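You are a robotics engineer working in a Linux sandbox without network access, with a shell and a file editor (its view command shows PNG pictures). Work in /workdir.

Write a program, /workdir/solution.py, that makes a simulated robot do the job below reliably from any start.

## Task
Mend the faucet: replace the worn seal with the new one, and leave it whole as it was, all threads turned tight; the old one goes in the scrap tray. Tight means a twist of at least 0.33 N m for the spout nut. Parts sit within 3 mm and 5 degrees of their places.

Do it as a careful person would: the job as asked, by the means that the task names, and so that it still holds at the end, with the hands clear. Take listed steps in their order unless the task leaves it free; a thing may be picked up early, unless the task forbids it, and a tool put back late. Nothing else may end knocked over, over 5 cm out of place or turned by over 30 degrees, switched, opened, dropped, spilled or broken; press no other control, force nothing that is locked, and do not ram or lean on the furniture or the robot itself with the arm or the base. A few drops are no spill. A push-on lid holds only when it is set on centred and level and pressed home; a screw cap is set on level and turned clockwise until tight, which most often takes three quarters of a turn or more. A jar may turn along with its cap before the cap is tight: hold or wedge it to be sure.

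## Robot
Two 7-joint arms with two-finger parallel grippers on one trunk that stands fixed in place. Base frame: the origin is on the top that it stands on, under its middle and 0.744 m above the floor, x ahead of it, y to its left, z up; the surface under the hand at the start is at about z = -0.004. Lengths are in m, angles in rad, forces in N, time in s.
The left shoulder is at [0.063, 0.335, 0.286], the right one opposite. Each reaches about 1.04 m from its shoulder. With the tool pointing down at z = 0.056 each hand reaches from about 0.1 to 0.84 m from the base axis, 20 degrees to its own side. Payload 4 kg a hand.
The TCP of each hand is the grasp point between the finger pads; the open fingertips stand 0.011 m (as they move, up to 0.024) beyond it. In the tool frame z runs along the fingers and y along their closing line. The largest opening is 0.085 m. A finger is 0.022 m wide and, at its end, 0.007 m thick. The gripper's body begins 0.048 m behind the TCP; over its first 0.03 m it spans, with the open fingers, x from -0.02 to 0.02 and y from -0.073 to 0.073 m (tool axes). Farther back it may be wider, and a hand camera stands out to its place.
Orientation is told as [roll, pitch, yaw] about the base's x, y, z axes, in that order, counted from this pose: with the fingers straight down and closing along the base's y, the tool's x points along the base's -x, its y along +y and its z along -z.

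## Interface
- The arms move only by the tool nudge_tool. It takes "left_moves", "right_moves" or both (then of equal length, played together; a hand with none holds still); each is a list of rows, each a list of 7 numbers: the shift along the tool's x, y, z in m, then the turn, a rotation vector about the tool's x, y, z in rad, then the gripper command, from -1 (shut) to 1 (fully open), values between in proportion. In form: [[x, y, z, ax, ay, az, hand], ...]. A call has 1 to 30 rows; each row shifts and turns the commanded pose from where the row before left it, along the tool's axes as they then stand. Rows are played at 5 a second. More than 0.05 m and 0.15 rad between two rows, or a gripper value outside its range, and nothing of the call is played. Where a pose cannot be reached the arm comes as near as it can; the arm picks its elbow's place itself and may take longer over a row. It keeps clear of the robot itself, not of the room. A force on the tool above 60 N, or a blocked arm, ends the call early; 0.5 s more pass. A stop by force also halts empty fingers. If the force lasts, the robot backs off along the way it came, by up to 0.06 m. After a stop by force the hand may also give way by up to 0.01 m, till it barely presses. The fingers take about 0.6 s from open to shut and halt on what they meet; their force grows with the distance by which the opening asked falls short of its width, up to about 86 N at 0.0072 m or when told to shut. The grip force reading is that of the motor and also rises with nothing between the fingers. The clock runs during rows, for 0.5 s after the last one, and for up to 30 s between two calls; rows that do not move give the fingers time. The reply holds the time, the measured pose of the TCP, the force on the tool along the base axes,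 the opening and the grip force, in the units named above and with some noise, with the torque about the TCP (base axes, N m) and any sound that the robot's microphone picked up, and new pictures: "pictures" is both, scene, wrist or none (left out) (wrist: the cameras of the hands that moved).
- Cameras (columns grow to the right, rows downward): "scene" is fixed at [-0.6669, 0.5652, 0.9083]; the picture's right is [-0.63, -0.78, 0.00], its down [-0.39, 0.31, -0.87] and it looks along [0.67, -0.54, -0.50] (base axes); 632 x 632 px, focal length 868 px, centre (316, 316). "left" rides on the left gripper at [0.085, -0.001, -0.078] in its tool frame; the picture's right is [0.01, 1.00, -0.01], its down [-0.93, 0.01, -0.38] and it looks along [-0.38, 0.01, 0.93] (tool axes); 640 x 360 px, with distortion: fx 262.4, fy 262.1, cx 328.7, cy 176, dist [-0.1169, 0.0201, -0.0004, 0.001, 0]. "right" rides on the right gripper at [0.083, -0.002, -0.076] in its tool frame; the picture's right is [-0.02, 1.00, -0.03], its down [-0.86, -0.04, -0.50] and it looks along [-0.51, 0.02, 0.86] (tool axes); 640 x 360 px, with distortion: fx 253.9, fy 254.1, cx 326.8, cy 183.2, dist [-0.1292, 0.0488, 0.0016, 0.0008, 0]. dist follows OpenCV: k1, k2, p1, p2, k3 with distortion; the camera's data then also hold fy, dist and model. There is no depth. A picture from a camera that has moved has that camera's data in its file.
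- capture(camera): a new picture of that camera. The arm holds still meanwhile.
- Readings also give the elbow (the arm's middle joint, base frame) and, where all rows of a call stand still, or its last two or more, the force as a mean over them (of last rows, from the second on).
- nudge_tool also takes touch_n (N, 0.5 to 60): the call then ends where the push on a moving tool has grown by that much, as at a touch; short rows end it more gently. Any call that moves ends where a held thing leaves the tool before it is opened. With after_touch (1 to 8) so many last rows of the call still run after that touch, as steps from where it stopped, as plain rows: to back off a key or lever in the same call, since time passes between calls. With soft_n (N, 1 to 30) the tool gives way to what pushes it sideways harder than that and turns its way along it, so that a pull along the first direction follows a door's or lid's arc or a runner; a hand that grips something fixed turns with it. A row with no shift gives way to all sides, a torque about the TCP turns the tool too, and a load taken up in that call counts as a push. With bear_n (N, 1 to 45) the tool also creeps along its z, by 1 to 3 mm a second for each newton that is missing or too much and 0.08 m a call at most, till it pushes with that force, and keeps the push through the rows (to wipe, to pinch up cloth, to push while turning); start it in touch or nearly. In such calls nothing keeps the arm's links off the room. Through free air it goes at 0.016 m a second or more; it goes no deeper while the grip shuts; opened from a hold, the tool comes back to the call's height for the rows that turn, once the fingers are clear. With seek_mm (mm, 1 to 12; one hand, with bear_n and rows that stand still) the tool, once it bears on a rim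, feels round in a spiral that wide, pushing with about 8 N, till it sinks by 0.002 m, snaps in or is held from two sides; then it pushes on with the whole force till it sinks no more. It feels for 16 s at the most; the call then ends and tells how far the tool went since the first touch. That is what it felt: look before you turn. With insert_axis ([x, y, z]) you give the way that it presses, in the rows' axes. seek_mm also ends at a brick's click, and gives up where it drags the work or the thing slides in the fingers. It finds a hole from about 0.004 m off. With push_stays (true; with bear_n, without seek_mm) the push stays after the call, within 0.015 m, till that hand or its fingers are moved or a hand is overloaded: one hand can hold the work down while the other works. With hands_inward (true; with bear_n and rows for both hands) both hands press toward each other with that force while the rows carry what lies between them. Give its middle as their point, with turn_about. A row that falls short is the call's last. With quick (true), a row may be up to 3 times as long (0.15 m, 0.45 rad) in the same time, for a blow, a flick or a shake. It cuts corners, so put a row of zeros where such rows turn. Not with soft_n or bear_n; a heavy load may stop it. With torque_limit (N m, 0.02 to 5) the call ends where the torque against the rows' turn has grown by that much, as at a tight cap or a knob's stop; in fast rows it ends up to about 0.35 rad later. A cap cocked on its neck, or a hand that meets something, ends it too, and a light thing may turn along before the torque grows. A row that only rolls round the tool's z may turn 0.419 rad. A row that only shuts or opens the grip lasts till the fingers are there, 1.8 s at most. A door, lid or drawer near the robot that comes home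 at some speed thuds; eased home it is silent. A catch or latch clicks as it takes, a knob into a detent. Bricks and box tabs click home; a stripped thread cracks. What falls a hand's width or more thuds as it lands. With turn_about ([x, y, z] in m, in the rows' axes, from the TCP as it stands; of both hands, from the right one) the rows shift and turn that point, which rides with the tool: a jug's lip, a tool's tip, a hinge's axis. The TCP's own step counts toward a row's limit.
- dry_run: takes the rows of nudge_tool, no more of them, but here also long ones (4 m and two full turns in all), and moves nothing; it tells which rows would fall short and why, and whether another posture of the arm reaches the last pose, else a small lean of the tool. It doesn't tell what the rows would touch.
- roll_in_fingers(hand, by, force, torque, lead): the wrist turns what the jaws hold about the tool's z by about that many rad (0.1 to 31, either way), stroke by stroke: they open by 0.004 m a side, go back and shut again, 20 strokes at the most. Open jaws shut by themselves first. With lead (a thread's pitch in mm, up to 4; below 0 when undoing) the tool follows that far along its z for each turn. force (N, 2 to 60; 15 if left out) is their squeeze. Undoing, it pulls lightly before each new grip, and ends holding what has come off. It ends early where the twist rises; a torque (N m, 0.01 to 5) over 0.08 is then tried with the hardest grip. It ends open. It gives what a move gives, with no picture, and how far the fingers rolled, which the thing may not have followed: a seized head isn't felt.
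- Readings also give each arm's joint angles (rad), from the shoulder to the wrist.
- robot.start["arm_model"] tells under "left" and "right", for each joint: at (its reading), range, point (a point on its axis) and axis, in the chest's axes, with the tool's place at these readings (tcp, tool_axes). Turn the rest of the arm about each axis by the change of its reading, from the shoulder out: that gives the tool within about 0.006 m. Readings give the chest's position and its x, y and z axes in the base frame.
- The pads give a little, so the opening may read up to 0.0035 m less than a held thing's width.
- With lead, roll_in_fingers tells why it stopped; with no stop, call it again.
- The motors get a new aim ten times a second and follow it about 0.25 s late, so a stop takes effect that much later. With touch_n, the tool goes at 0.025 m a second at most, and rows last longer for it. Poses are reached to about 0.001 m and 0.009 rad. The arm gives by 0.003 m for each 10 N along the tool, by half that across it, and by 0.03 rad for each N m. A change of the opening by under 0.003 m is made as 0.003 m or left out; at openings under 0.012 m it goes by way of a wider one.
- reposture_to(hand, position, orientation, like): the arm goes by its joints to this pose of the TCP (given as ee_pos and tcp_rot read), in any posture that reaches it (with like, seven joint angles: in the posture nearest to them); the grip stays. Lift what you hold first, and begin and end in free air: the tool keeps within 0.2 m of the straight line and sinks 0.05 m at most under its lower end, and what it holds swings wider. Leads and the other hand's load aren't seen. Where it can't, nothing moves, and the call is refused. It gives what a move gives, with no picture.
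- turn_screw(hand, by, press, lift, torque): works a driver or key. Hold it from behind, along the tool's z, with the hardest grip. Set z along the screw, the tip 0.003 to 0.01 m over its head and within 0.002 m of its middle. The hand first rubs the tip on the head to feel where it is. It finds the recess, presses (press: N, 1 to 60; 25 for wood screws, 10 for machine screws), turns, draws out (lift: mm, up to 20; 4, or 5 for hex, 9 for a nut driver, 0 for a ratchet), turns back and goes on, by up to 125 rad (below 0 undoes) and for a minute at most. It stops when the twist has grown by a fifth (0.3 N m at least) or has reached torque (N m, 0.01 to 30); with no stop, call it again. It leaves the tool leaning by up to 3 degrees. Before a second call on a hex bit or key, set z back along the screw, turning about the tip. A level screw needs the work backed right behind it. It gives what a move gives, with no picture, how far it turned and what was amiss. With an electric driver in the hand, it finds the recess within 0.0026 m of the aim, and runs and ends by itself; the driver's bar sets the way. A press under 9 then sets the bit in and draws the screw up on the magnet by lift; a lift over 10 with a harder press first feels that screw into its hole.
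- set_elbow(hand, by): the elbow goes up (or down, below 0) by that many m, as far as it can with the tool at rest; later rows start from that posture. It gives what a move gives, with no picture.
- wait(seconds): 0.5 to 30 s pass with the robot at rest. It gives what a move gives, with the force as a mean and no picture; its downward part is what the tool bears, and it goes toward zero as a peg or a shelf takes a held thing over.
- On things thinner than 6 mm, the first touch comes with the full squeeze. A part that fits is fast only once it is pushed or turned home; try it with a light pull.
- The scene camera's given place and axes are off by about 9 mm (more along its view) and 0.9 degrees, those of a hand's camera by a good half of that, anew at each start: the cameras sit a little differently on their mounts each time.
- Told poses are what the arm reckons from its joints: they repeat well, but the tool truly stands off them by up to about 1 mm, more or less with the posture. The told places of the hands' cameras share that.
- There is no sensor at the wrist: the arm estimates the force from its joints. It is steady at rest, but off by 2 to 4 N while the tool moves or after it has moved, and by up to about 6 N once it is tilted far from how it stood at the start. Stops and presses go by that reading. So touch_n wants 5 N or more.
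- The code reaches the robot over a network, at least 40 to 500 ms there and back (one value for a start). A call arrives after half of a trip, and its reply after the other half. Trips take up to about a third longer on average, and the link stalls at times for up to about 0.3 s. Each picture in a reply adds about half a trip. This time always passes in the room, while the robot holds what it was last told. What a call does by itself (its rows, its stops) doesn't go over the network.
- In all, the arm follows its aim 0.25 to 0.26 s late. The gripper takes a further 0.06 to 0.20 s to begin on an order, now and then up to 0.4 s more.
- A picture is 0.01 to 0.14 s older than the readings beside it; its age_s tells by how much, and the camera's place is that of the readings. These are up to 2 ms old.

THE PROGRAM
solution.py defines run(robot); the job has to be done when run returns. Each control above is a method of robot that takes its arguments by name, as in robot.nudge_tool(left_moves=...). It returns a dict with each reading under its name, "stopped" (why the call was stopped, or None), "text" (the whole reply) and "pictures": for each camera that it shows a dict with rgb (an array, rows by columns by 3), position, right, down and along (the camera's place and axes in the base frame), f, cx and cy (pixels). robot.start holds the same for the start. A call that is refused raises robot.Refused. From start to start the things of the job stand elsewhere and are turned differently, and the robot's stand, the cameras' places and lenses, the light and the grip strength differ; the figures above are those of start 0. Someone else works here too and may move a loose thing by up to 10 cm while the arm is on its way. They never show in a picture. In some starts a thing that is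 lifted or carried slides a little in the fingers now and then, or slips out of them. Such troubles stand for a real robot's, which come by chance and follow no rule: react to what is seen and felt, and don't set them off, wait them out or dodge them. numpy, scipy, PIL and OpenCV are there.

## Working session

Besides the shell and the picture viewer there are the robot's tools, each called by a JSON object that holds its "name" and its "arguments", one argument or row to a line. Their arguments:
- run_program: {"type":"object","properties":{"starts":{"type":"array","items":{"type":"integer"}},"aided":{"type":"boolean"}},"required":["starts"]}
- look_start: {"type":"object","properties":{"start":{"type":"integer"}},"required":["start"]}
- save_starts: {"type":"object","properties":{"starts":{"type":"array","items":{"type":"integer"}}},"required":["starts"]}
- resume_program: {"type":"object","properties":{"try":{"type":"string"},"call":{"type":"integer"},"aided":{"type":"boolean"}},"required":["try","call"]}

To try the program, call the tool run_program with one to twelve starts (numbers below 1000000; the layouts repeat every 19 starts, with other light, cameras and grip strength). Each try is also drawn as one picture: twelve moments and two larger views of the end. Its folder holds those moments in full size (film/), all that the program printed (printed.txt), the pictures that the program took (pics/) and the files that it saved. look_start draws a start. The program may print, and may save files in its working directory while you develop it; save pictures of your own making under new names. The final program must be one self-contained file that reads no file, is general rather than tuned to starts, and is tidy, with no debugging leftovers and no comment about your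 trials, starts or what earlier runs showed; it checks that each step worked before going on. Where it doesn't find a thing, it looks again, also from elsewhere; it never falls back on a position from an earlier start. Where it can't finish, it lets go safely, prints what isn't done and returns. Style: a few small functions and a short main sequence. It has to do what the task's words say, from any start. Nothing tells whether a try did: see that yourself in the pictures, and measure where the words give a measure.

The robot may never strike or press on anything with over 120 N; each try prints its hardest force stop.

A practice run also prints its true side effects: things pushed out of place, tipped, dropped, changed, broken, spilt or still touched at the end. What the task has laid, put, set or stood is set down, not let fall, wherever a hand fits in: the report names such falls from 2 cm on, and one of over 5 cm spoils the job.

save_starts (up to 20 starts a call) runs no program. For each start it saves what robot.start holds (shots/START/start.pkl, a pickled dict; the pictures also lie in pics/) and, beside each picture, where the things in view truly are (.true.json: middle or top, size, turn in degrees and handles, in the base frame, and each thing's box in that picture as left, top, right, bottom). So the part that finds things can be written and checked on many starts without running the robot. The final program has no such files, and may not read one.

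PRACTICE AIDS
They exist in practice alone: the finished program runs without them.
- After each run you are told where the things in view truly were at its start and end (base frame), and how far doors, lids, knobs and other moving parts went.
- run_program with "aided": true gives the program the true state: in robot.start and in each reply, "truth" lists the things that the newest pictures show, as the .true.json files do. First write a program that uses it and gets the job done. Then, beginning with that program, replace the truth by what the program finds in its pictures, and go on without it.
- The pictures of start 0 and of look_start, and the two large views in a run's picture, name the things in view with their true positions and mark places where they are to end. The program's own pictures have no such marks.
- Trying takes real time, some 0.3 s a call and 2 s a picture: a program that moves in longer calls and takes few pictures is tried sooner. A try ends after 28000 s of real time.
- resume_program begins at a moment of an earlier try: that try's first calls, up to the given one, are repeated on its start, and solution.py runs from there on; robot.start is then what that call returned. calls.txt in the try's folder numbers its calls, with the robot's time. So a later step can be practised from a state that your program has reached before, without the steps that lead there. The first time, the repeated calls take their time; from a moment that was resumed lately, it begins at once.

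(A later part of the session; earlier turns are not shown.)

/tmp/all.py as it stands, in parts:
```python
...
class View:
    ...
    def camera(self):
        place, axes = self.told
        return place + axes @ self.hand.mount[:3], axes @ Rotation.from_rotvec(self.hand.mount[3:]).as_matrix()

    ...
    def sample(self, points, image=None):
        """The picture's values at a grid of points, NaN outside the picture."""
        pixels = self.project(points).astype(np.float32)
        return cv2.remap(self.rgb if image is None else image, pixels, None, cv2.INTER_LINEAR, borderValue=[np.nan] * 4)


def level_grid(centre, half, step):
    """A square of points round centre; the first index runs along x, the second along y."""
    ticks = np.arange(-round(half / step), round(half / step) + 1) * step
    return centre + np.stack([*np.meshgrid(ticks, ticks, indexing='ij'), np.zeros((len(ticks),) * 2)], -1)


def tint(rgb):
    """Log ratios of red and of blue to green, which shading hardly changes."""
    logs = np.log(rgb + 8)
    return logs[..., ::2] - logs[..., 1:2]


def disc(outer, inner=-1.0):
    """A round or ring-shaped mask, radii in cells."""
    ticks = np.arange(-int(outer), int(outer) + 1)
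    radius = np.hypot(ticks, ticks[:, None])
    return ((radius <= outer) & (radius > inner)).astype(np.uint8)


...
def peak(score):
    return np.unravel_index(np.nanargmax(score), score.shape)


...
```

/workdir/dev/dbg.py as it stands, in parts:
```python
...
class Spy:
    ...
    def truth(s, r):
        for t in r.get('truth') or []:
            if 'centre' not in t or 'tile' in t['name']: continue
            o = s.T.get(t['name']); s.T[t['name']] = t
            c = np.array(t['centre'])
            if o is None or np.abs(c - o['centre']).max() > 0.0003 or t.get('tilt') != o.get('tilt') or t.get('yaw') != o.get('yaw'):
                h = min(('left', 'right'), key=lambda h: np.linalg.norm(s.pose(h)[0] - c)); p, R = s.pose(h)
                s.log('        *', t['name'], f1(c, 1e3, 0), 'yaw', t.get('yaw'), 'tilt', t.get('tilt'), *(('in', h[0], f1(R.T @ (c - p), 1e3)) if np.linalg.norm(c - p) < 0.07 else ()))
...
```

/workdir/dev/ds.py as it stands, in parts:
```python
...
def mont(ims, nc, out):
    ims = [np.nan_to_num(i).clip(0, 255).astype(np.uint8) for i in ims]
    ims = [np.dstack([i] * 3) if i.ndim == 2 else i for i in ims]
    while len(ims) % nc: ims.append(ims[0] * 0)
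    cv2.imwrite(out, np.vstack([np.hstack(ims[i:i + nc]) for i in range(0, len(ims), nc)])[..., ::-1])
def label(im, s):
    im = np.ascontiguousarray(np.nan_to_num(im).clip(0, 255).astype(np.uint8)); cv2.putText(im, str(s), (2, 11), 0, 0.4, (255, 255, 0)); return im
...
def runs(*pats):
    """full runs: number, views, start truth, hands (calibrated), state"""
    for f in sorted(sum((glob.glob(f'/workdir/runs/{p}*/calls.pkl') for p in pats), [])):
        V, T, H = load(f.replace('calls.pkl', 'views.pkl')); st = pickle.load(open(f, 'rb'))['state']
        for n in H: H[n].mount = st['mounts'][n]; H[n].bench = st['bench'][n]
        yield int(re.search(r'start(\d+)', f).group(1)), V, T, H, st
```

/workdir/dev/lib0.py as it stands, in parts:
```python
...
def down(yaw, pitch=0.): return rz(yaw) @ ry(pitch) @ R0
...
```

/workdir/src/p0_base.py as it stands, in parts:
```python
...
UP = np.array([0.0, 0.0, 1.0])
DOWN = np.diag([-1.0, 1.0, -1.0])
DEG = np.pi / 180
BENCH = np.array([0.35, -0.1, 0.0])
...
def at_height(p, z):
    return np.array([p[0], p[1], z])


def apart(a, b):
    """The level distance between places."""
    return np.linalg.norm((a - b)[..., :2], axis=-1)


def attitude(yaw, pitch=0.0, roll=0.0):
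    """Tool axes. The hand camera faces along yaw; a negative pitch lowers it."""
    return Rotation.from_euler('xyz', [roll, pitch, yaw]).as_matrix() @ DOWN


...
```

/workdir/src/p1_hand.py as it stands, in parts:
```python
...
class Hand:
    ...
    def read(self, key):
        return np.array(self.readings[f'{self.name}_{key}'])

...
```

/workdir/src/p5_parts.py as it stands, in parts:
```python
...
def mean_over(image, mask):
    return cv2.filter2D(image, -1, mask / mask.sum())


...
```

{"name": "run_program", "arguments": {
  "starts": [133,134,135,136,137,139,141,142,143,145,147,151],
  "aided": true
}}

```text
start 133: the program ran to its end; ended at 383 s after 157 calls; force stops 0; side effects: faucet dome was dropped, not set down; faucet nut was turned back after it was tightened; picture: runs/036_start133/film.png
truly, at the start (base frame, m): new seal middle [0.112, -0.19, 0.001], turned 76.0 degrees; spout middle [0.378, 0.083, 0.109], turned 85.0 degrees; slip ring middle [0.371, 0.01, 0.13], turned -80.0 degrees; spout nut middle [0.371, 0.01, 0.142], turned -80.0 degrees; trim dome middle [0.371, 0.01, 0.159], turned -80.0 degrees; faucet lever middle [0.404, 0.015, 0.191], turned -80.0 degrees; worn seal middle [0.371, 0.01, 0.065], turned -80.0 degrees; scrap tray top [0.465, -0.177, -0.001], turned -86.0 degrees; leaflet middle [0.67, -0.024, 0.135], turned -77.0 degrees; scrap tray middle [0.465, -0.177, 0.008], turned -86.0 degrees
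truly, at the end (base frame, m): new seal middle [0.112, -0.19, 0.001], turned 76.0 degrees; spout middle [0.377, 0.084, 0.108], turned 85.0 degrees; slip ring middle [0.37, 0.01, 0.131], turned -87.0 degrees; spout nut middle [0.371, 0.01, 0.147], turned -145.0 degrees; trim dome middle [0.2, 0.024, 0.004], turned 3.0 degrees; faucet lever middle [0.524, 0.018, 0.015], turned -79.0 degrees; worn seal middle [0.371, 0.01, 0.065], turned -80.0 degrees; scrap tray top [0.465, -0.177, -0.001], turned -86.0 degrees; scrap tray middle [0.465, -0.177, 0.008], turned -86.0 degrees; leaflet middle [0.675, -0.024, 0.135], turned -78.0 degrees; yellow triangle tile middle [0.256, 0.309, 0.002], turned 90.0 degrees; white diamond tile middle [0.368, 0.465, 0.002], turned -70.0 degrees
ost recent call last):
  File "solution.py", line 1260, in run
    try: (globals().get('experiment') or _run)(SPY)
         ~~~~~~~~~~~~~~~~~~~~~~~~~~~~~~~~~~~~~^^^^^
  File "solution.py", line 1304, in experiment
    site.make_way(h); take(site, h, part); how(site, h, part); at = h.p
                      ~~~~^^^^^^^^^^^^^^^
  File "solution.py", line 846, in take
    pull_off(site, hand, part)
    ~~~~~~~~^^^^^^^^^^^^^^^^^^
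  File "solution.py", line 786, in pull_off
    lift_off(site, hand, part)
    ~~~~~~~~^^^^^^^^^^^^^^^^^^
  File "solution.py", line 770, in lift_off
    grip(site, hand, part)
    ~~~~^^^^^^^^^^^^^^^^^^
  File "solution.py", line 733, in grip
    check_hold(site, hand, part)
    ~~~~~~~~~~^^^^^^^^^^^^^^^^^^
  File "solution.py", line 728, in check_hold
    raise Astray(f'the {part.name} is not in the fingers')
<run_path>.Astray: the slip ring is not in the fingers

t=383.1 lever 213/1d dome 231 nut 5 ring 1 spout 2/0d seal 333

start 134: the program ran to its end; ended at 389 s after 155 calls; force stops 0; side effects: faucet nut is still touched; faucet dome was dropped, not set down; picture: runs/036_start134/film.png
truly, at the start (base frame, m): new seal middle [0.441, 0.056, 0.001], turned -137.0 degrees; spout middle [0.374, 0.148, 0.102], turned 33.0 degrees; slip ring middle [0.316, 0.11, 0.124], turned -131.0 degrees; spout nut middle [0.315, 0.11, 0.136], turned -57.0 degrees; trim dome middle [0.315, 0.11, 0.151], turned -132.0 degrees; faucet lever middle [0.339, 0.088, 0.181], turned -132.0 degrees; worn seal middle [0.315, 0.11, 0.062], turned -132.0 degrees; scrap tray top [0.241, -0.111, 0.0], turned -146.0 degrees; leaflet middle [0.49, -0.11, 0.135], turned -131.0 degrees; scrap tray middle [0.241, -0.111, 0.009], turned -146.0 degrees
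truly, at the end (base frame, m): new seal middle [0.44, 0.059, 0.001], turned -138.0 degrees; spout middle [0.374, 0.148, 0.102], turned 33.0 degrees; slip ring middle [0.316, 0.11, 0.124], turned -131.0 degrees; spout nut middle [0.289, 0.114, 0.352], turned -22.0 degrees; trim dome middle [0.503, 0.109, 0.005], turned -156.0 degrees; faucet lever middle [0.454, 0.027, 0.007], turned 128.0 degrees; worn seal middle [0.315, 0.11, 0.062], turned -132.0 degrees; scrap tray top [0.241, -0.111, 0.0], turned -146.0 degrees; leaflet middle [0.49, -0.111, 0.135], turned -132.0 degrees; scrap tray middle [0.241, -0.111, 0.009], turned -146.0 degrees
(most recent call last):
  File "solution.py", line 1260, in run
    try: (globals().get('experiment') or _run)(SPY)
         ~~~~~~~~~~~~~~~~~~~~~~~~~~~~~~~~~~~~~^^^^^
  File "solution.py", line 1306, in experiment
    look_round(h, site.foot if how is flick else at_height(at, 0))
    ~~~~~~~~~~^^^^^^^^^^^^^^^^^^^^^^^^^^^^^^^^^^^^^^^^^^^^^^^^^^^^
  File "solution.py", line 605, in look_round
    hand.travel(at_height(p, HIGH), attitude(yaw + bearing(p - hand.shoulder) - bearing(place - hand.shoulder)))
    ~~~~~~~~~~~^^^^^^^^^^^^^^^^^^^^^^^^^^^^^^^^^^^^^^^^^^^^^^^^^^^^^^^^^^^^^^^^^^^^^^^^^^^^^^^^^^^^^^^^^^^^^^^^^
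  File "solution.py", line 203, in travel
    self.fly(poses[:free])
    ~~~~~~~~^^^^^^^^^^^^^^
  File "solution.py", line 193, in fly
    raise (Astray if 'left the tool' in stop else Trouble)(stop)
<run_path>.Trouble: right hand out of reach, approached as far as the arm can

t=389.3 lever 217/80d dome 238 nut 218 ring 0 spout 0/0d seal 148

start 135: the program ran to its end; ended at 347 s after 129 calls; force stops 0; side effects: faucet dome is still touched; faucet nut was turned back after it was tightened; picture: runs/036_start135/film.png
truly, at the start (base frame, m): new seal middle [0.514, -0.367, 0.0], turned 151.0 degrees; spout middle [0.325, 0.054, 0.107], turned 70.0 degrees; slip ring middle [0.3, -0.014, 0.127], turned -95.0 degrees; spout nut middle [0.3, -0.014, 0.139], turned -95.0 degrees; trim dome middle [0.3, -0.014, 0.156], turned -95.0 degrees; faucet lever middle [0.333, -0.017, 0.187], turned -95.0 degrees; worn seal middle [0.3, -0.014, 0.064], turned -95.0 degrees; scrap tray top [0.129, -0.191, 0.0], turned -86.0 degrees; leaflet middle [0.52, -0.089, 0.13], turned -93.0 degrees
truly, at the end (base frame, m): new seal middle [0.514, -0.367, 0.0], turned 151.0 degrees; spout middle [0.324, 0.055, 0.105], turned 71.0 degrees; slip ring middle [0.3, -0.014, 0.128], turned -95.0 degrees; spout nut middle [0.3, -0.014, 0.14], turned -179.0 degrees; trim dome middle [0.3, -0.013, 0.212], turned 167.0 degrees; faucet lever middle [0.405, -0.148, 0.008], turned -106.0 degrees; worn seal middle [0.3, -0.014, 0.064], turned -95.0 degrees; leaflet middle [0.527, -0.089, 0.13], turned -94.0 degrees; scrap tray middle [0.129, -0.191, 0.009], turned -86.0 degrees; yellow triangle tile middle [0.22, 0.338, 0.002], turned 108.0 degrees
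ost recent call last):
  File "solution.py", line 1260, in run
    try: (globals().get('experiment') or _run)(SPY)
         ~~~~~~~~~~~~~~~~~~~~~~~~~~~~~~~~~~~~~^^^^^
  File "solution.py", line 1304, in experiment
    site.make_way(h); take(site, h, part); how(site, h, part); at = h.p
                      ~~~~^^^^^^^^^^^^^^^
  File "solution.py", line 846, in take
    pull_off(site, hand, part)
    ~~~~~~~~^^^^^^^^^^^^^^^^^^
  File "solution.py", line 786, in pull_off
    lift_off(site, hand, part)
    ~~~~~~~~^^^^^^^^^^^^^^^^^^
  File "solution.py", line 770, in lift_off
    grip(site, hand, part)
    ~~~~^^^^^^^^^^^^^^^^^^
  File "solution.py", line 733, in grip
    check_hold(site, hand, part)
    ~~~~~~~~~~^^^^^^^^^^^^^^^^^^
  File "solution.py", line 728, in check_hold
    raise Astray(f'the {part.name} is not in the fingers')
<run_path>.Astray: the slip ring is not in the fingers

t=346.4 lever 233/-11d dome 56 nut 1 ring 1 spout 2/1d seal 418

start 136: the program ran to its end; ended at 612 s after 237 calls; force stops 0; side effects: faucet spout was dropped, not set down; faucet nut was dropped, not set down; faucet lever was dropped, not set down; picture: runs/036_start136/film.png
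truly, at the start (base frame, m): new seal middle [0.174, -0.251, -0.002], turned 78.0 degrees; spout middle [0.379, 0.225, 0.103], turned 61.0 degrees; slip ring middle [0.344, 0.163, 0.123], turned -104.0 degrees; spout nut middle [0.344, 0.163, 0.134], turned -104.0 degrees; trim dome middle [0.344, 0.163, 0.151], turned -104.0 degrees; faucet lever middle [0.376, 0.155, 0.182], turned -104.0 degrees; worn seal middle [0.344, 0.163, 0.06], turned -104.0 degrees; scrap tray top [0.32, -0.035, -0.003], turned -11.0 degrees
truly, at the end (base frame, m): 
ost recent call last):
  File "solution.py", line 1260, in run
    try: (globals().get('experiment') or _run)(SPY)
         ~~~~~~~~~~~~~~~~~~~~~~~~~~~~~~~~~~~~~^^^^^
  File "solution.py", line 1304, in experiment
    site.make_way(h); take(site, h, part); how(site, h, part); at = h.p
                      ~~~~^^^^^^^^^^^^^^^
  File "solution.py", line 846, in take
    pull_off(site, hand, part)
    ~~~~~~~~^^^^^^^^^^^^^^^^^^
  File "solution.py", line 786, in pull_off
    lift_off(site, hand, part)
    ~~~~~~~~^^^^^^^^^^^^^^^^^^
  File "solution.py", line 770, in lift_off
    grip(site, hand, part)
    ~~~~^^^^^^^^^^^^^^^^^^
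  File "solution.py", line 733, in grip
    check_hold(site, hand, part)
    ~~~~~~~~~~^^^^^^^^^^^^^^^^^^
  File "solution.py", line 728, in check_hold
    raise Astray(f'the {part.name} is not in the fingers')
<run_path>.Astray: the worn seal is not in the fingers

t=611.9 lever 189/-41d dome 227 nut 64 ring 1 spout 2/1d seal 452

start 137: the program ran to its end; ended at 543 s after 240 calls; force stops 0; side effects: faucet seal old was dropped, not set down; faucet nut was dropped, not set down; faucet spout was dropped, not set down; faucet lever was dropped, not set down; faucet ring was dropped, not set down; picture: runs/036_start137/film.png
truly, at the start (base frame, m): new seal middle [0.005, -0.085, -0.003], turned 62.0 degrees; spout middle [0.294, -0.101, 0.097], turned 65.0 degrees; slip ring middle [0.266, -0.163, 0.117], turned -100.0 degrees; spout nut middle [0.266, -0.163, 0.128], turned -100.0 degrees; trim dome middle [0.266, -0.163, 0.144], turned -100.0 degrees; faucet lever middle [0.297, -0.168, 0.174], turned -100.0 degrees; worn seal middle [0.266, -0.163, 0.057], turned -100.0 degrees; scrap tray top [0.264, -0.306, -0.004], turned 88.0 degrees; leaflet middle [0.521, -0.244, 0.118], turned -105.0 degrees; jar of oregano middle [0.579, 0.088, 0.04], turned 76.0 degrees; scrap tray middle [0.264, -0.306, 0.004], turned 88.0 degrees
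truly, at the end (base frame, m): new seal middle [0.005, -0.085, -0.003], turned 62.0 degrees; spout middle [0.371, 0.071, 0.019], turned -138.0 degrees; slip ring middle [0.45, 0.045, -0.004], turned -49.0 degrees; spout nut middle [0.414, -0.038, -0.002], turned 44.0 degrees; trim dome middle [0.38, 0.029, 0.0], turned -180.0 degrees; faucet lever middle [0.351, -0.228, 0.004], turned 75.0 degrees; worn seal middle [0.309, -0.027, -0.003], turned 135.0 degrees; scrap tray top [0.264, -0.306, -0.004], turned 88.0 degrees; yellow triangle tile middle [0.278, 0.156, -0.002], turned 118.0 degrees; jar of oregano middle [0.579, 0.088, 0.04], turned 76.0 degrees; leaflet middle [0.523, -0.245, 0.118], turned -105.0 degrees; white diamond tile middle [0.371, 0.277, -0.003], turned -107.0 degrees
lever z236 d107 h12 t90 | dome z370 d40 h8 t0 | nut z370 d32 h6 t180 | ring z370 d21 h4 t180 | spout z376 d137 h27 t173 | seal z347 d55 h5 t180
t=542.7 lever 188/-5d dome 266 nut 233 ring 303 spout 204/-23d seal 279

start 139: the program ran to its end; ended at 544 s after 222 calls; force stops 0; side effects: faucet seal old was dropped, not set down; faucet spout was dropped, not set down; faucet lever was dropped, not set down; faucet nut was dropped, not set down; picture: runs/036_start139/film.png
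truly, at the start (base frame, m): new seal middle [0.2, -0.573, -0.003], turned -34.0 degrees; spout middle [0.323, -0.047, 0.104], turned 67.0 degrees; slip ring middle [0.294, -0.114, 0.128], turned -98.0 degrees; spout nut middle [0.294, -0.115, 0.14], turned -43.0 degrees; trim dome middle [0.294, -0.115, 0.156], turned -98.0 degrees; faucet lever middle [0.327, -0.12, 0.188], turned -98.0 degrees; worn seal middle [0.294, -0.116, 0.062], turned -98.0 degrees; scrap tray top [0.156, -0.144, -0.004], turned -105.0 degrees; leaflet middle [0.526, -0.219, 0.129], turned -90.0 degrees; cream cleanser middle [0.311, -0.308, 0.1], turned -154.0 degrees; jar of oregano middle [0.26, -0.422, 0.041], turned 47.0 degrees
truly, at the end (base frame, m): new seal middle [0.2, -0.573, -0.003], turned -34.0 degrees; spout middle [0.374, 0.408, 0.025], turned -104.0 degrees; slip ring middle [0.41, 0.019, 0.005], turned 118.0 degrees; spout nut middle [0.387, -0.011, -0.001], turned 104.0 degrees; trim dome middle [0.391, 0.131, 0.001], turned 155.0 degrees; faucet lever middle [0.426, -0.127, 0.038], turned -91.0 degrees; worn seal middle [0.292, 0.231, -0.003], turned -88.0 degrees; scrap tray top [0.156, -0.144, -0.004], turned -105.0 degrees; leaflet middle [0.527, -0.219, 0.129], turned -90.0 degrees; yellow triangle tile middle [0.224, 0.265, -0.002], turned 38.0 degrees; white diamond tile middle [0.317, 0.304, -0.002], turned -89.0 degrees
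lever z251 d135 h46 t142 | dome z370 d76 h9 t0 | nut z370 d35 h7 t0 | ring z370 d37 h13 t161 | spout z450 d23 h33 t12 | seal z210 d118 h5 t180
t=543.5 lever 180/7d dome 307 nut 198 ring 215 spout 465/9d seal 471

start 141: the program ran to its end; ended at 599 s after 233 calls; force stops 0; side effects: faucet seal old was dropped, not set down; faucet ring was dropped, not set down; picture: runs/036_start141/film.png
truly, at the start (base frame, m): new seal middle [0.285, -0.299, -0.003], turned -140.0 degrees; spout middle [0.343, 0.127, 0.103], turned 89.0 degrees; slip ring middle [0.341, 0.056, 0.125], turned -76.0 degrees; spout nut middle [0.341, 0.055, 0.136], turned 128.0 degrees; trim dome middle [0.341, 0.055, 0.153], turned -76.0 degrees; faucet lever middle [0.373, 0.062, 0.184], turned -76.0 degrees; worn seal middle [0.341, 0.055, 0.061], turned -76.0 degrees; scrap tray top [0.474, -0.117, -0.004], turned -82.0 degrees; leaflet middle [0.635, -0.023, 0.12], turned -78.0 degrees
truly, at the end (base frame, m): new seal middle [0.285, -0.299, -0.003], turned -140.0 degrees; spout middle [0.349, 0.312, 0.011], turned -144.0 degrees; slip ring middle [0.181, 0.03, -0.003], turned 167.0 degrees; spout nut middle [0.18, 0.03, 0.008], turned 25.0 degrees; trim dome middle [0.155, -0.036, 0.001], turned 39.0 degrees; faucet lever middle [0.512, 0.253, 0.005], turned 6.0 degrees; worn seal middle [0.401, -0.059, -0.003], turned -41.0 degrees; scrap tray top [0.478, -0.121, -0.004], turned -81.0 degrees; leaflet middle [0.635, -0.023, 0.12], turned -78.0 degrees; scrap tray middle [0.478, -0.121, 0.005], turned -81.0 degrees
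lever z247 d39 h191 t6 | dome z370 d38 h9 t0 | nut z370 d22 h152 t0 | ring z170 d1 h5 t0 | spout z435 d69 h19 t90 | seal z348 d43 h5 t0
t=599.0 lever 296/82d dome 257 nut 207 ring 207 spout 207/-53d seal 364

start 142: the program ran to its end; ended at 594 s after 245 calls; force stops 0; side effects: faucet ring on the floor; faucet seal old was dropped, not set down; faucet lever was dropped, not set down; faucet spout was dropped, not set down; faucet nut was dropped, not set down; faucet dome was dropped, not set down; picture: runs/036_start142/film.png
truly, at the start (base frame, m): new seal middle [0.073, -0.154, 0.003], turned 67.0 degrees; spout middle [0.295, 0.218, 0.106], turned 74.0 degrees; slip ring middle [0.275, 0.15, 0.127], turned -91.0 degrees; spout nut middle [0.275, 0.15, 0.139], turned 76.0 degrees; trim dome middle [0.275, 0.15, 0.155], turned -91.0 degrees; faucet lever middle [0.307, 0.149, 0.185], turned -91.0 degrees; worn seal middle [0.275, 0.149, 0.065], turned -91.0 degrees; scrap tray top [0.297, 0.021, 0.002], turned -2.0 degrees; leaflet middle [0.533, 0.074, 0.134], turned -90.0 degrees; jar of oregano middle [0.42, -0.237, 0.046], turned -41.0 degrees; book orchard letters middle [0.538, -0.343, 0.108], turned 45.0 degrees; scrap tray middle [0.297, 0.021, 0.011], turned -2.0 degrees; book winter cooking middle [0.414, 0.434, 0.098], turned -4.0 degrees
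truly, at the end (base frame, m): new seal middle [0.073, -0.154, 0.003], turned 67.0 degrees; spout middle [0.336, 0.379, 0.027], turned 128.0 degrees; spout nut middle [0.112, 0.135, 0.005], turned 10.0 degrees; trim dome middle [0.161, -0.021, 0.007], turned -177.0 degrees; faucet lever middle [0.384, 0.087, 0.022], turned -175.0 degrees; worn seal middle [0.222, -0.048, 0.003], turned -73.0 degrees; scrap tray top [0.298, 0.021, 0.002], turned -1.0 degrees; book winter cooking middle [0.414, 0.435, 0.098], turned -4.0 degrees; scrap tray middle [0.298, 0.021, 0.011], turned -1.0 degrees; leaflet middle [0.541, 0.074, 0.134], turned -90.0 degrees
lever z248 d126 h24 t88 | dome z96 d1 h9 t0 | nut z253 d5 h7 t0 | ring z370 d1800 h-735 t0 | spout z417 d55 h29 t10 | seal z276 d147 h5 t180
t=593.6 lever 191/-84d dome 253 nut 212 ring 2052 spout 184/54d seal 369

start 143: the program ran to its end; ended at 654 s after 249 calls; force stops 0; side effects: faucet seal old on the floor; faucet spout on the floor; faucet seal old was dropped, not set down; faucet spout was dropped, not set down; faucet lever was dropped, not set down; faucet nut was dropped, not set down; picture: runs/036_start143/film.png
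truly, at the start (base frame, m): new seal middle [0.227, -0.056, 0.003], turned 86.0 degrees; spout middle [0.594, -0.11, 0.106], turned -25.0 degrees; slip ring middle [0.53, -0.08, 0.126], turned 170.0 degrees; spout nut middle [0.53, -0.08, 0.137], turned 170.0 degrees; trim dome middle [0.53, -0.08, 0.154], turned 170.0 degrees; faucet lever middle [0.525, -0.112, 0.184], turned 170.0 degrees; worn seal middle [0.53, -0.08, 0.065], turned 170.0 degrees; scrap tray top [0.376, 0.137, 0.002], turned -23.0 degrees; leaflet middle [0.47, -0.308, 0.131], turned 169.0 degrees; scrap tray middle [0.376, 0.137, 0.01], turned -23.0 degrees
truly, at the end (base frame, m): new seal middle [0.227, -0.056, 0.003], turned 86.0 degrees; spout middle [0.827, -0.962, -0.724], turned 177.0 degrees; slip ring middle [0.553, 0.024, 0.015], turned 12.0 degrees; spout nut middle [0.563, 0.164, 0.005], turned 59.0 degrees; trim dome middle [0.564, 0.015, 0.007], turned -68.0 degrees; faucet lever middle [0.53, -0.176, 0.009], turned -127.0 degrees; worn seal middle [1.278, 0.794, -0.717], turned 30.0 degrees; scrap tray top [0.376, 0.137, 0.002], turned -23.0 degrees; scrap tray middle [0.376, 0.137, 0.01], turned -23.0 degrees; leaflet middle [0.47, -0.31, 0.131], turned 169.0 degrees
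lever z247 d35 h185 t6 | dome z370 d47 h9 t0 | nut z370 d127 h7 t0 | ring z370 d35 h17 t147 | spout z450 d711 h-722 t90 | seal z307 d893 h-715 t90
t=653.7 lever 186/63d dome 178 nut 279 ring 154 spout 1212/22d seal 310

start 145: the program ran to its end; ended at 606 s after 253 calls; force stops 0; side effects: faucet seal old was dropped, not set down; faucet nut was dropped, not set down; picture: runs/036_start145/film.png
truly, at the start (base frame, m): new seal middle [0.231, -0.209, -0.003], turned -138.0 degrees; spout middle [0.282, 0.29, 0.098], turned 89.0 degrees; slip ring middle [0.28, 0.221, 0.118], turned -76.0 degrees; spout nut middle [0.28, 0.221, 0.128], turned -76.0 degrees; trim dome middle [0.28, 0.221, 0.145], turned -76.0 degrees; faucet lever middle [0.311, 0.228, 0.175], turned -76.0 degrees; worn seal middle [0.28, 0.221, 0.057], turned -76.0 degrees; scrap tray top [0.418, 0.056, -0.004], turned -85.0 degrees; leaflet middle [0.613, 0.068, 0.133], turned -74.0 degrees; tall mug middle [0.432, -0.27, 0.062], turned 131.0 degrees; scrap tray middle [0.418, 0.056, 0.005], turned -85.0 degrees
truly, at the end (base frame, m): 
lever z237 d152 h11 t169 | dome z370 d352 h9 t0 | nut z370 d126 h359 t0 | ring z370 d118 h126 t2 | spout z446 d150 h105 t2 | seal z146 d216 h65 t0
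t=605.6 lever 209/88d dome 465 nut 223 ring 1 spout 1/1d seal 437

start 147: the program ran to its end; ended at 584 s after 234 calls; force stops 0; side effects: faucet seal old was dropped, not set down; faucet nut was dropped, not set down; faucet spout was dropped, not set down; faucet lever was dropped, not set down; faucet dome was dropped, not set down; picture: runs/036_start147/film.png
truly, at the start (base frame, m): new seal middle [0.34, -0.105, 0.002], turned 166.0 degrees; spout middle [0.311, 0.21, 0.111], turned 70.0 degrees; slip ring middle [0.285, 0.14, 0.132], turned -95.0 degrees; spout nut middle [0.285, 0.14, 0.144], turned -95.0 degrees; trim dome middle [0.285, 0.14, 0.162], turned -95.0 degrees; faucet lever middle [0.318, 0.137, 0.193], turned -95.0 degrees; worn seal middle [0.285, 0.14, 0.067], turned -95.0 degrees; scrap tray top [0.12, 0.103, 0.001], turned -17.0 degrees; leaflet middle [0.535, -0.113, 0.122], turned -91.0 degrees; cream cleanser middle [0.31, -0.358, 0.105], turned -160.0 degrees
truly, at the end (base frame, m): 
lever z256 d176 h13 t90 | dome z370 d16 h9 t0 | nut z370 d117 h7 t180 | ring z195 d160 h212 t2 | spout z405 d92 h112 t2 | seal z276 d168 h70 t0
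t=584.1 lever 239/0d dome 196 nut 226 ring 77 spout 2/0d seal 259

start 151: the program ran to its end; ended at 558 s after 238 calls; force stops 0; side effects: faucet dome on the floor; star white was pushed out of place; faucet seal old was dropped, not set down; faucet spout was dropped, not set down; faucet lever was dropped, not set down; faucet nut was dropped, not set down; picture: runs/036_start151/film.png
truly, at the start (base frame, m): new seal middle [0.187, 0.139, -0.003], turned -95.0 degrees; spout middle [0.309, 0.07, 0.097], turned 60.0 degrees; slip ring middle [0.275, 0.01, 0.119], turned -105.0 degrees; spout nut middle [0.275, 0.01, 0.13], turned -142.0 degrees; trim dome middle [0.275, 0.01, 0.145], turned -105.0 degrees; faucet lever middle [0.305, 0.002, 0.175], turned -105.0 degrees; worn seal middle [0.274, 0.009, 0.057], turned -105.0 degrees; scrap tray top [0.226, -0.131, -0.004], turned 74.0 degrees; leaflet middle [0.447, -0.148, 0.118], turned -102.0 degrees; scrap tray middle [0.226, -0.131, 0.005], turned 74.0 degrees; yellow triangle tile middle [0.311, 0.32, -0.002], turned 112.0 degrees; cream cleanser middle [0.218, -0.436, 0.1], turned -128.0 degrees
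truly, at the end (base frame, m): new seal middle [0.187, 0.139, -0.003], turned -95.0 degrees; spout middle [0.47, 0.444, 0.01], turned -58.0 degrees; slip ring middle [0.385, 0.012, 0.004], turned -116.0 degrees; spout nut middle [0.346, 0.161, -0.001], turned -42.0 degrees; trim dome middle [-1.41, -0.349, -0.74], turned 33.0 degrees; faucet lever middle [0.368, -0.029, 0.004], turned 83.0 degrees; worn seal middle [0.389, 0.409, 0.003], turned -6.0 degrees; scrap tray top [0.226, -0.131, -0.004], turned 74.0 degrees; leaflet middle [0.462, -0.153, 0.118], turned -105.0 degrees; yellow triangle tile middle [0.311, 0.32, -0.002], turned 112.0 degrees; scrap tray middle [0.226, -0.131, 0.005], turned 74.0 degrees
lever z238 d103 h12 t90 | dome z370 d1676 h-732 t180 | nut z370 d1 h146 t0 | ring z370 d67 h12 t20 | spout z450 d110 h18 t90 | seal z306 d219 h11 t164
t=557.6 lever 185/8d dome 1937 nut 212 ring 159 spout 416/62d seal 168
```

```bash
cd /workdir
cat > dev/t13.py <<'EOF'
exec(open('/workdir/dev/ds.py').read())
ims=[]
name=sys.argv[1]
for n,V,T,H,st in runs('036'):
    W=[v for v in V if v.tag.startswith('look_round')]
    k={'faucet lever':0,'spout':4}[name]
    W=W[4*k:4*k+4]
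    if len(W)<4: continue
    t=W[-1].truth[name]; c=np.array(t['centre'])
    if not -0.02<c[2]<0.07: continue
    print(n,t)
    for v in W[:4:2]: ims.append(label(v.sample(level_grid(c,0.08 if k==0 else 0.12,0.0008 if k==0 else 0.0012)),f"{n} t{t['tilt']} y{t['yaw']}"))
mont(ims,6,sys.argv[2])
EOF
python3 dev/t13.py 'faucet lever' v/a.png | cut -c1-260; python3 dev/t13.py spout v/b.png | cut -c1-260
```

```text
133 {'name': 'faucet lever', 'centre': [0.524, 0.018, 0.015], 'size': [0.032, 0.099, 0.041], 'yaw': -79.0, 'tilt': 5, 'foot_top_z': [-0.01, 0.039]}
134 {'name': 'faucet lever', 'centre': [0.454, 0.027, 0.007], 'size': [0.03, 0.094, 0.039], 'yaw': 128.0, 'tilt': 169, 'foot_top_z': [-0.021, 0.035]}
135 {'name': 'faucet lever', 'centre': [0.405, -0.148, 0.008], 'size': [0.031, 0.097, 0.04], 'yaw': -106.0, 'tilt': 90, 'foot_top_z': [-0.012, 0.028]}
136 {'name': 'faucet lever', 'centre': [0.437, 0.131, 0.005], 'size': [0.031, 0.096, 0.04], 'yaw': 35.0, 'tilt': 90, 'foot_top_z': [-0.015, 0.025]}
137 {'name': 'faucet lever', 'centre': [0.351, -0.228, 0.004], 'size': [0.03, 0.092, 0.038], 'yaw': 75.0, 'tilt': 90, 'foot_top_z': [-0.015, 0.023]}
139 {'name': 'faucet lever', 'centre': [0.426, -0.127, 0.038], 'size': [0.032, 0.099, 0.041], 'yaw': -91.0, 'tilt': 142, 'foot_top_z': [-0.009, 0.084]}
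142 {'name': 'faucet lever', 'centre': [0.384, 0.087, 0.022], 'size': [0.03, 0.095, 0.039], 'yaw': -175.0, 'tilt': 88, 'foot_top_z': [-0.006, 0.05]}
145 {'name': 'faucet lever', 'centre': [0.429, 0.232, 0.003], 'size': [0.03, 0.092, 0.038], 'yaw': 12.0, 'tilt': 169, 'foot_top_z': [-0.024, 0.03]}
147 {'name': 'faucet lever', 'centre': [0.446, 0.223, 0.01], 'size': [0.032, 0.1, 0.041], 'yaw': 85.0, 'tilt': 90, 'foot_top_z': [-0.011, 0.031]}
151 {'name': 'faucet lever', 'centre': [0.368, -0.029, 0.004], 'size': [0.03, 0.093, 0.039], 'yaw': 83.0, 'tilt': 90, 'foot_top_z': [-0.015, 0.023]}
137 {'name': 'spout', 'centre': [0.372, 0.07, 0.019], 'size': [0.183, 0.046, 0.072], 'yaw': -138.0, 'tilt': 173, 'foot_top_z': [-0.029, 0.066]}
139 {'name': 'spout', 'centre': [0.374, 0.408, 0.025], 'size': [0.197, 0.05, 0.078], 'yaw': -104.0, 'tilt': 12, 'foot_top_z': [-0.033, 0.084]}
141 {'name': 'spout', 'centre': [0.349, 0.312, 0.011], 'size': [0.193, 0.049, 0.076], 'yaw': -144.0, 'tilt': 90, 'foot_top_z': [-0.021, 0.043]}
142 {'name': 'spout', 'centre': [0.336, 0.379, 0.027], 'size': [0.189, 0.048, 0.075], 'yaw': 128.0, 'tilt': 10, 'foot_top_z': [-0.026, 0.08]}
151 {'name': 'spout', 'centre': [0.47, 0.444, 0.01], 'size': [0.185, 0.046, 0.073], 'yaw': -58.0, 'tilt': 90, 'foot_top_z': [-0.021, 0.04]}
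```

View /workdir/v/a.png

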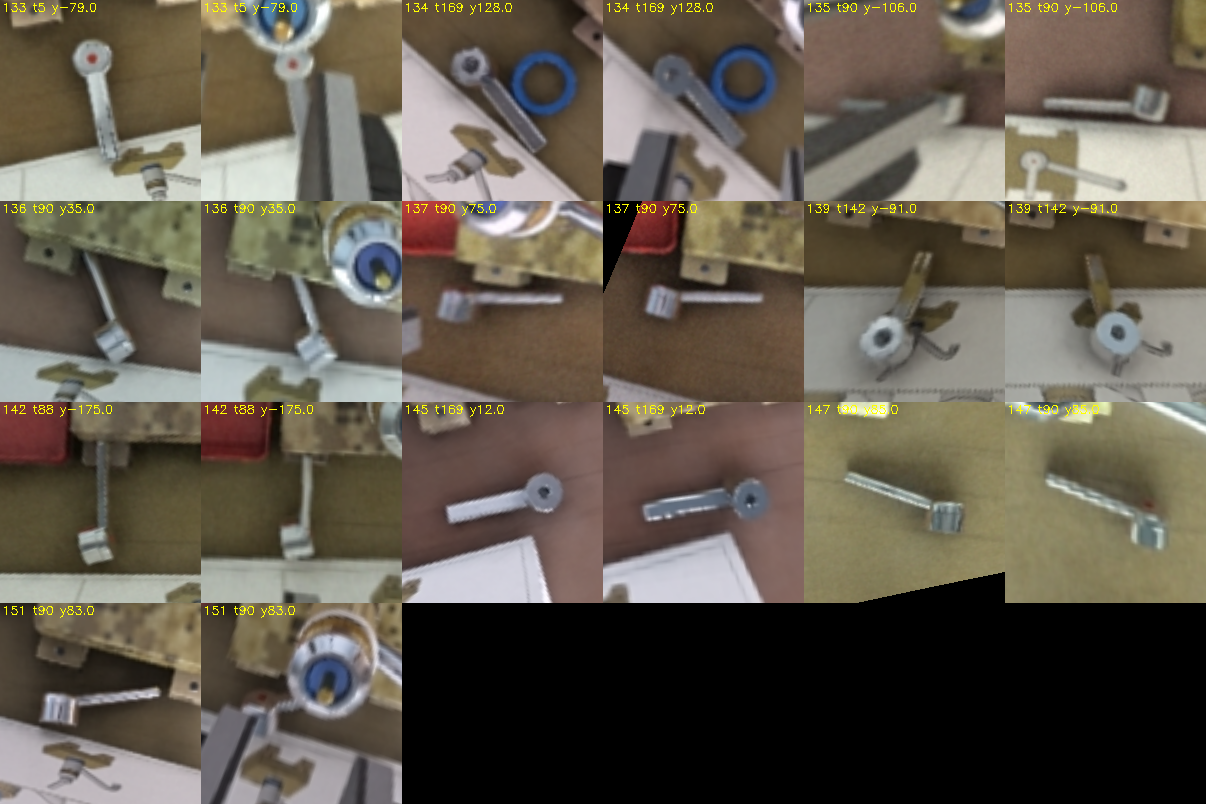

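View /workdir/v/b.png

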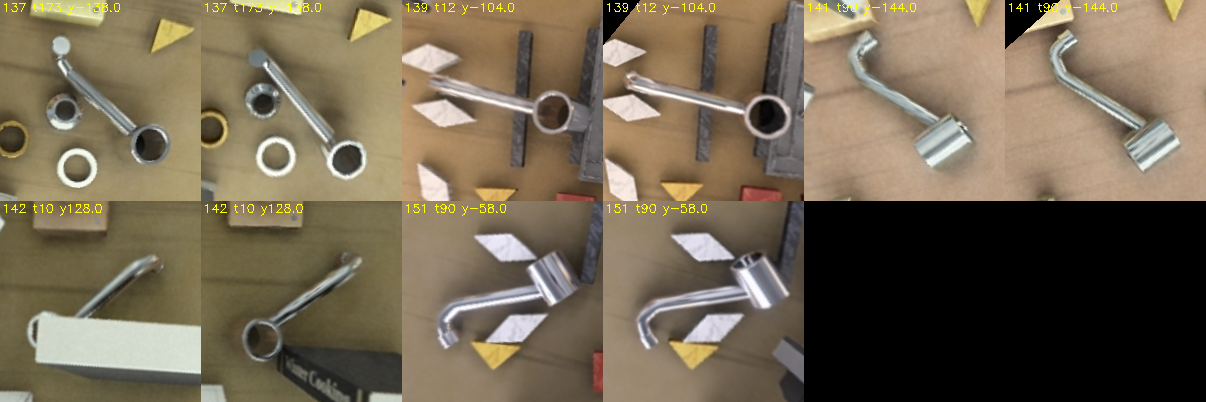

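```bash
cd /workdir && cat > dev/t14.py <<'EOF'
exec(open('/workdir/dev/ds.py').read())
import time
BODY = {'faucet lever': ([(0, 0.012, 0.014), (0.03, 0.025, 0.005), (0.045, 0.029, .005), (0.06, 0.033, .005), (0.076, 0.037, .005)],
                         [(0.0072, 27, 0), (0.016, 6, 90), (0.016, 6, -90), (0.026, -11, 180)]),
        'spout': ([(0, 0.028, 0.026), (0.045, 0.035, .009), (0.082, 0.05, .009), (0.12, 0.066, .009), (0.15, 0.066, .009), (0.16, 0.042, .01)],
                  [(0.0048, 11, 0), (0.025, 5, 90), (0.025, 5, -90), (0.058, -7, 180)])}
ims=[]
for name,k in ('faucet lever',0),('spout',4):
  for n,V,T,H,st in runs('036'):
    W=[v for v in V if v.tag.startswith('look_round')][4*k:4*k+4]
    if len(W)<4: continue
    t=W[-1].truth[name]; c=np.array(t['centre'])
    if not -0.02<c[2]<0.07 or abs(t['tilt']-90)>1: continue
    if n not in (147,137,141,151): continue
    v=min(W,key=lambda v:apart(v.camera()[0],c))
    half=0.06 if k==0 else 0.12
    g=level_grid(0,half*st['scale'],half*st['scale']/240)
    M=Rotation.from_euler('z',(t['yaw']+(0 if k==0 else -90))*DEG).as_matrix()
    im=np.nan_to_num(v.sample(c+g@M.T)); im[::40,::4]=255; im[::4,::40]=255
    ims.append(label(im,n))
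mont(ims,3,'v/a.png')
EOF
python3 dev/t14.py
```

```text
(no output)
```

View /workdir/v/a.png

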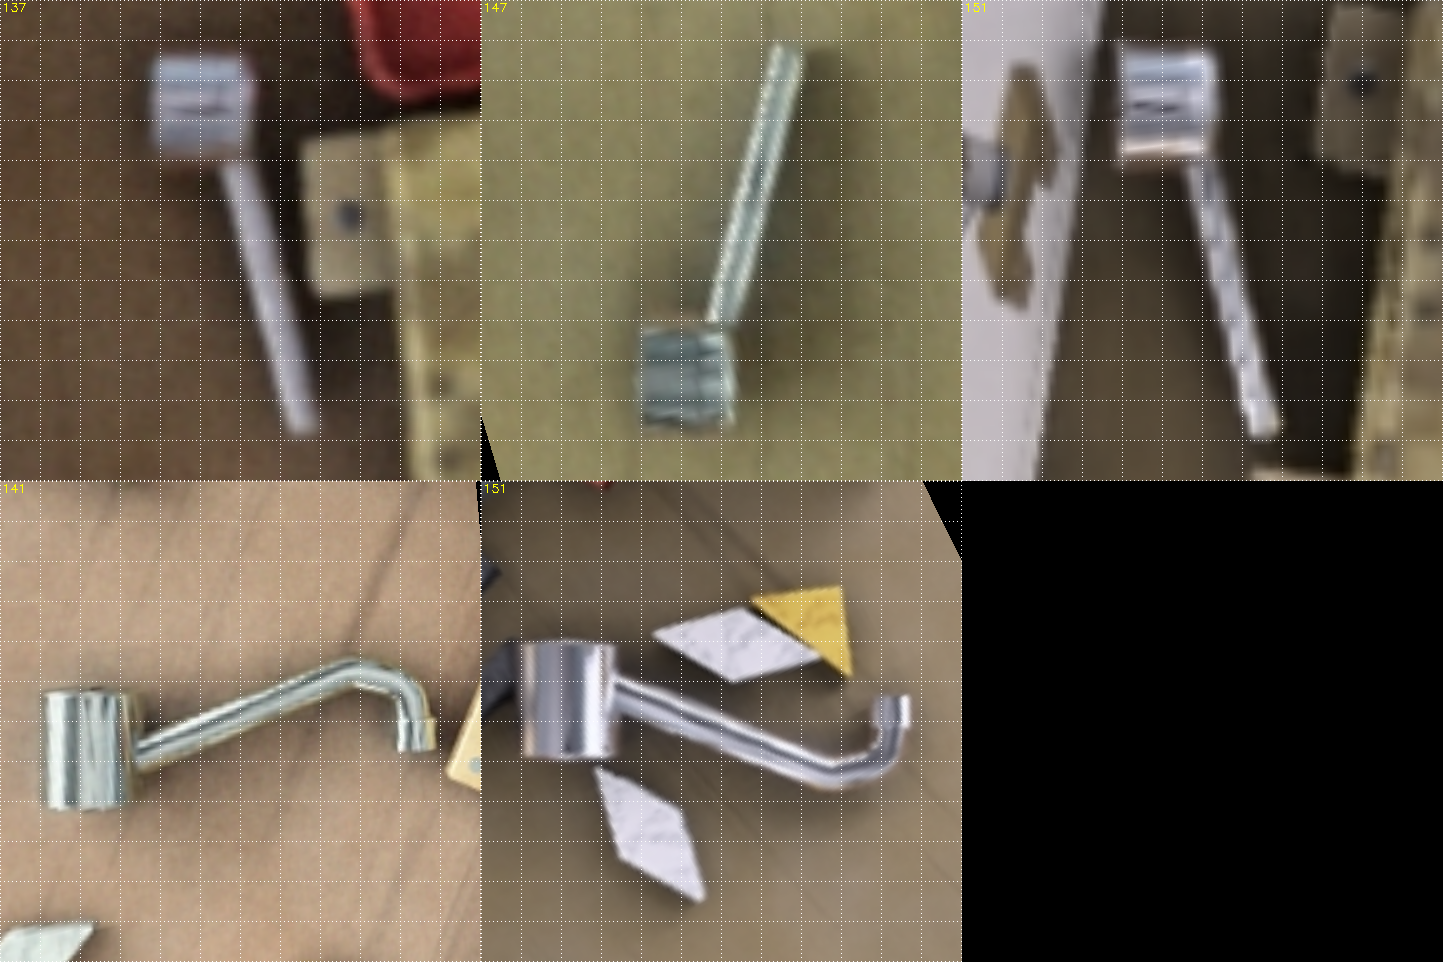

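```bash
cd /workdir && cat > dev/t14.py <<'EOF'
exec(open('/workdir/dev/ds.py').read())
import time
BODY = {'faucet lever': (np.array([(0, 0, 0.012, 0.013), (0.026, 0, 0.023, 0.005), (0.043, 0, 0.027, .005), (0.06, 0, 0.0315, .005), (0.077, 0, 0.036, .005)]),
                         [(0.0072, 27, 0), (0.016, 6, 90), (0.016, 6, -90), (0.026, -11, 180)], (0.034, 0, 0.0205)),
        'spout': (np.array([(0, 0, 0.028, 0.026), (0.05, 0, 0.036, .009), (0.085, 0, 0.05, .009), (0.12, 0, 0.064, .009), (0.162, 0, 0.038, .009)]),
                  [(0.0048, 11, 0), (0.025, 5, 90), (0.025, 5, -90), (0.058, -7, 180)], (0.0735, 0, 0.0395))}
def greyness(view):
    warm = tint(view.hand.bench) @ [1, -1]
    return ((warm - tint(view.rgb) @ [1, -1]) / max(0.7 * warm, 0.2)).clip(0, 1).astype(np.float32)
def fit(views, name, s, grid, step, yaws):
    balls, rests, mid = BODY[name]
    out = []
    G = [greyness(v) for v in views]
    for rise, lean, roll in rests:
        M = attitude(0, lean * DEG, roll * DEG) @ DOWN
        C = s * (balls[:, :3] @ M.T + rise * UP)
        maps = []
        for c, r in zip(C, s * balls[:, 3] / step):
            A = np.array([v.sample(grid + c[2] * UP, g) for v, g in zip(views, G)])
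            grey = np.nansum(A, 0) / np.isfinite(A).sum(0).clip(len(views) / 2)
            maps.append((mean_over(grey, disc(r)) - mean_over(grey, disc(r + 0.005 / step, r))).clip(0) ** 0.5)
        best = (0,)
        for yaw in yaws:
            Z = attitude(yaw) @ DOWN
            sc = sum(np.roll(m, -np.round((Z @ c)[:2] / step).astype(int), (0, 1)) for m, c in zip(maps, C)) / len(maps)
            if sc.max() > best[0]: best = (sc.max(), grid[peak(sc)] + s * Z @ (M @ mid + rise * UP), yaw, roll)
        out.append(best)
    return out
for name,k in ('faucet lever',0),('spout',4):
  for n,V,T,H,st in runs('036'):
    W=[v for v in V if v.tag.startswith('look_round')][4*k:4*k+4]
    if len(W)<4: continue
    t=W[-1].truth[name]; c=np.array(t['centre'])
    if not -0.02<c[2]<0.07: continue
    t0=time.time()
    out = fit(W, name, st['scale'], level_grid(at_height(BENCH, st['foot'][2]), 0.66, 0.002), 0.002, np.arange(0,360,4)*DEG)
    print(n, name[-5:], 'tilt', t['tilt'], *[f'| {r:4d} {a:.2f} {apart(p,c)*1e3:3.0f}mm {y/DEG:3.0f}' for a,p,y,r in sorted(out,key=lambda o:-o[0])], f'{time.time()-t0:.0f}s')
EOF
python3 dev/t14.py
```

```text
133 lever tilt 5 |  180 0.48  80mm 104 |   90 0.46 112mm 296 |  -90 0.45  80mm  88 |    0 0.45 239mm 284 3s
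134 lever tilt 169 |  180 0.46  32mm 136 |   90 0.44  29mm 152 |    0 0.44  32mm 136 |  -90 0.42  35mm 120 3s
135 lever tilt 90 |  -90 0.52   4mm 256 |    0 0.51   4mm 272 |   90 0.50   8mm 284 |  180 0.49   4mm 272 2s
136 lever tilt 90 |  180 0.48  60mm 260 |  -90 0.48  11mm 184 |   90 0.48   8mm 220 |    0 0.48   7mm 204 3s
137 lever tilt 90 |  -90 0.60   2mm  76 |    0 0.58   3mm  92 |   90 0.56   5mm 108 |  180 0.55   2mm  92 3s
139 lever tilt 142 |  180 0.47  78mm 268 |   90 0.46 644mm  96 |  -90 0.45  49mm  76 |    0 0.45 643mm  76 3s
142 lever tilt 88 |  180 0.49 127mm  92 |    0 0.47  86mm 268 |   90 0.47  87mm 284 |  -90 0.47 139mm  76 3s
145 lever tilt 169 |    0 0.50   6mm 284 |   90 0.50   8mm 296 |  -90 0.49   9mm 268 |  180 0.49   9mm 280 3s
147 lever tilt 90 |   90 0.55   2mm 264 |  -90 0.53   5mm 232 |    0 0.52   2mm 248 |  180 0.52   2mm 248 3s
151 lever tilt 90 |  -90 0.56   2mm  84 |    0 0.54   2mm 100 |   90 0.53   5mm 116 |  180 0.52   2mm 100 3s
137 spout tilt 173 |   90 0.48  39mm  20 |  180 0.48   5mm 220 |  -90 0.47  44mm   0 |    0 0.45   4mm  44 3s
139 spout tilt 12 |  -90 0.43  53mm 204 |    0 0.42  19mm 256 |   90 0.42  55mm 324 |  180 0.40  16mm 256 3s
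141 spout tilt 90 |  -90 0.57   3mm 216 |    0 0.51  20mm 236 |  180 0.50  15mm 236 |   90 0.46  13mm 260 3s
142 spout tilt 10 |    0 0.51   8mm 128 |  -90 0.47 244mm 248 |  180 0.47  12mm 128 |   90 0.43 296mm  28 3s
151 spout tilt 90 |   90 0.46   3mm 308 |  180 0.46 502mm  96 |  -90 0.45 541mm  76 |    0 0.44 497mm 276 3s
```

```bash
cd /workdir && cat > dev/t15.py <<'EOF'
exec(open('/workdir/dev/t14.py').read().split("for name,k in")[0])
import warnings; warnings.simplefilter('ignore')
ims=[]
for name,k in ('faucet lever',0),('spout',4):
  for n,V,T,H,st in runs('036'):
    W=[v for v in V if v.tag.startswith('look_round')][4*k:4*k+4]
    if len(W)<4: continue
    t=W[-1].truth[name]; c=np.array(t['centre'])
    if not -0.02<c[2]<0.07: continue
    g=level_grid(c,0.12,0.0015)
    A=np.array([v.sample(g,greyness(v)) for v in W]); B=np.array([v.sample(g,greyness(v)) for v in V[:24]])
    ims+=[label(np.dstack([np.nanmedian(A,0)*255]*3),f"{n} {tint(W[0].hand.bench)@[1,-1]:.2f}"), np.nanmin(A,0)*255, np.nanquantile(B,0.25,axis=0)*255]
mont(ims,9,'v/a.png')
EOF
python3 dev/t15.py
```

```text
(no output)
```

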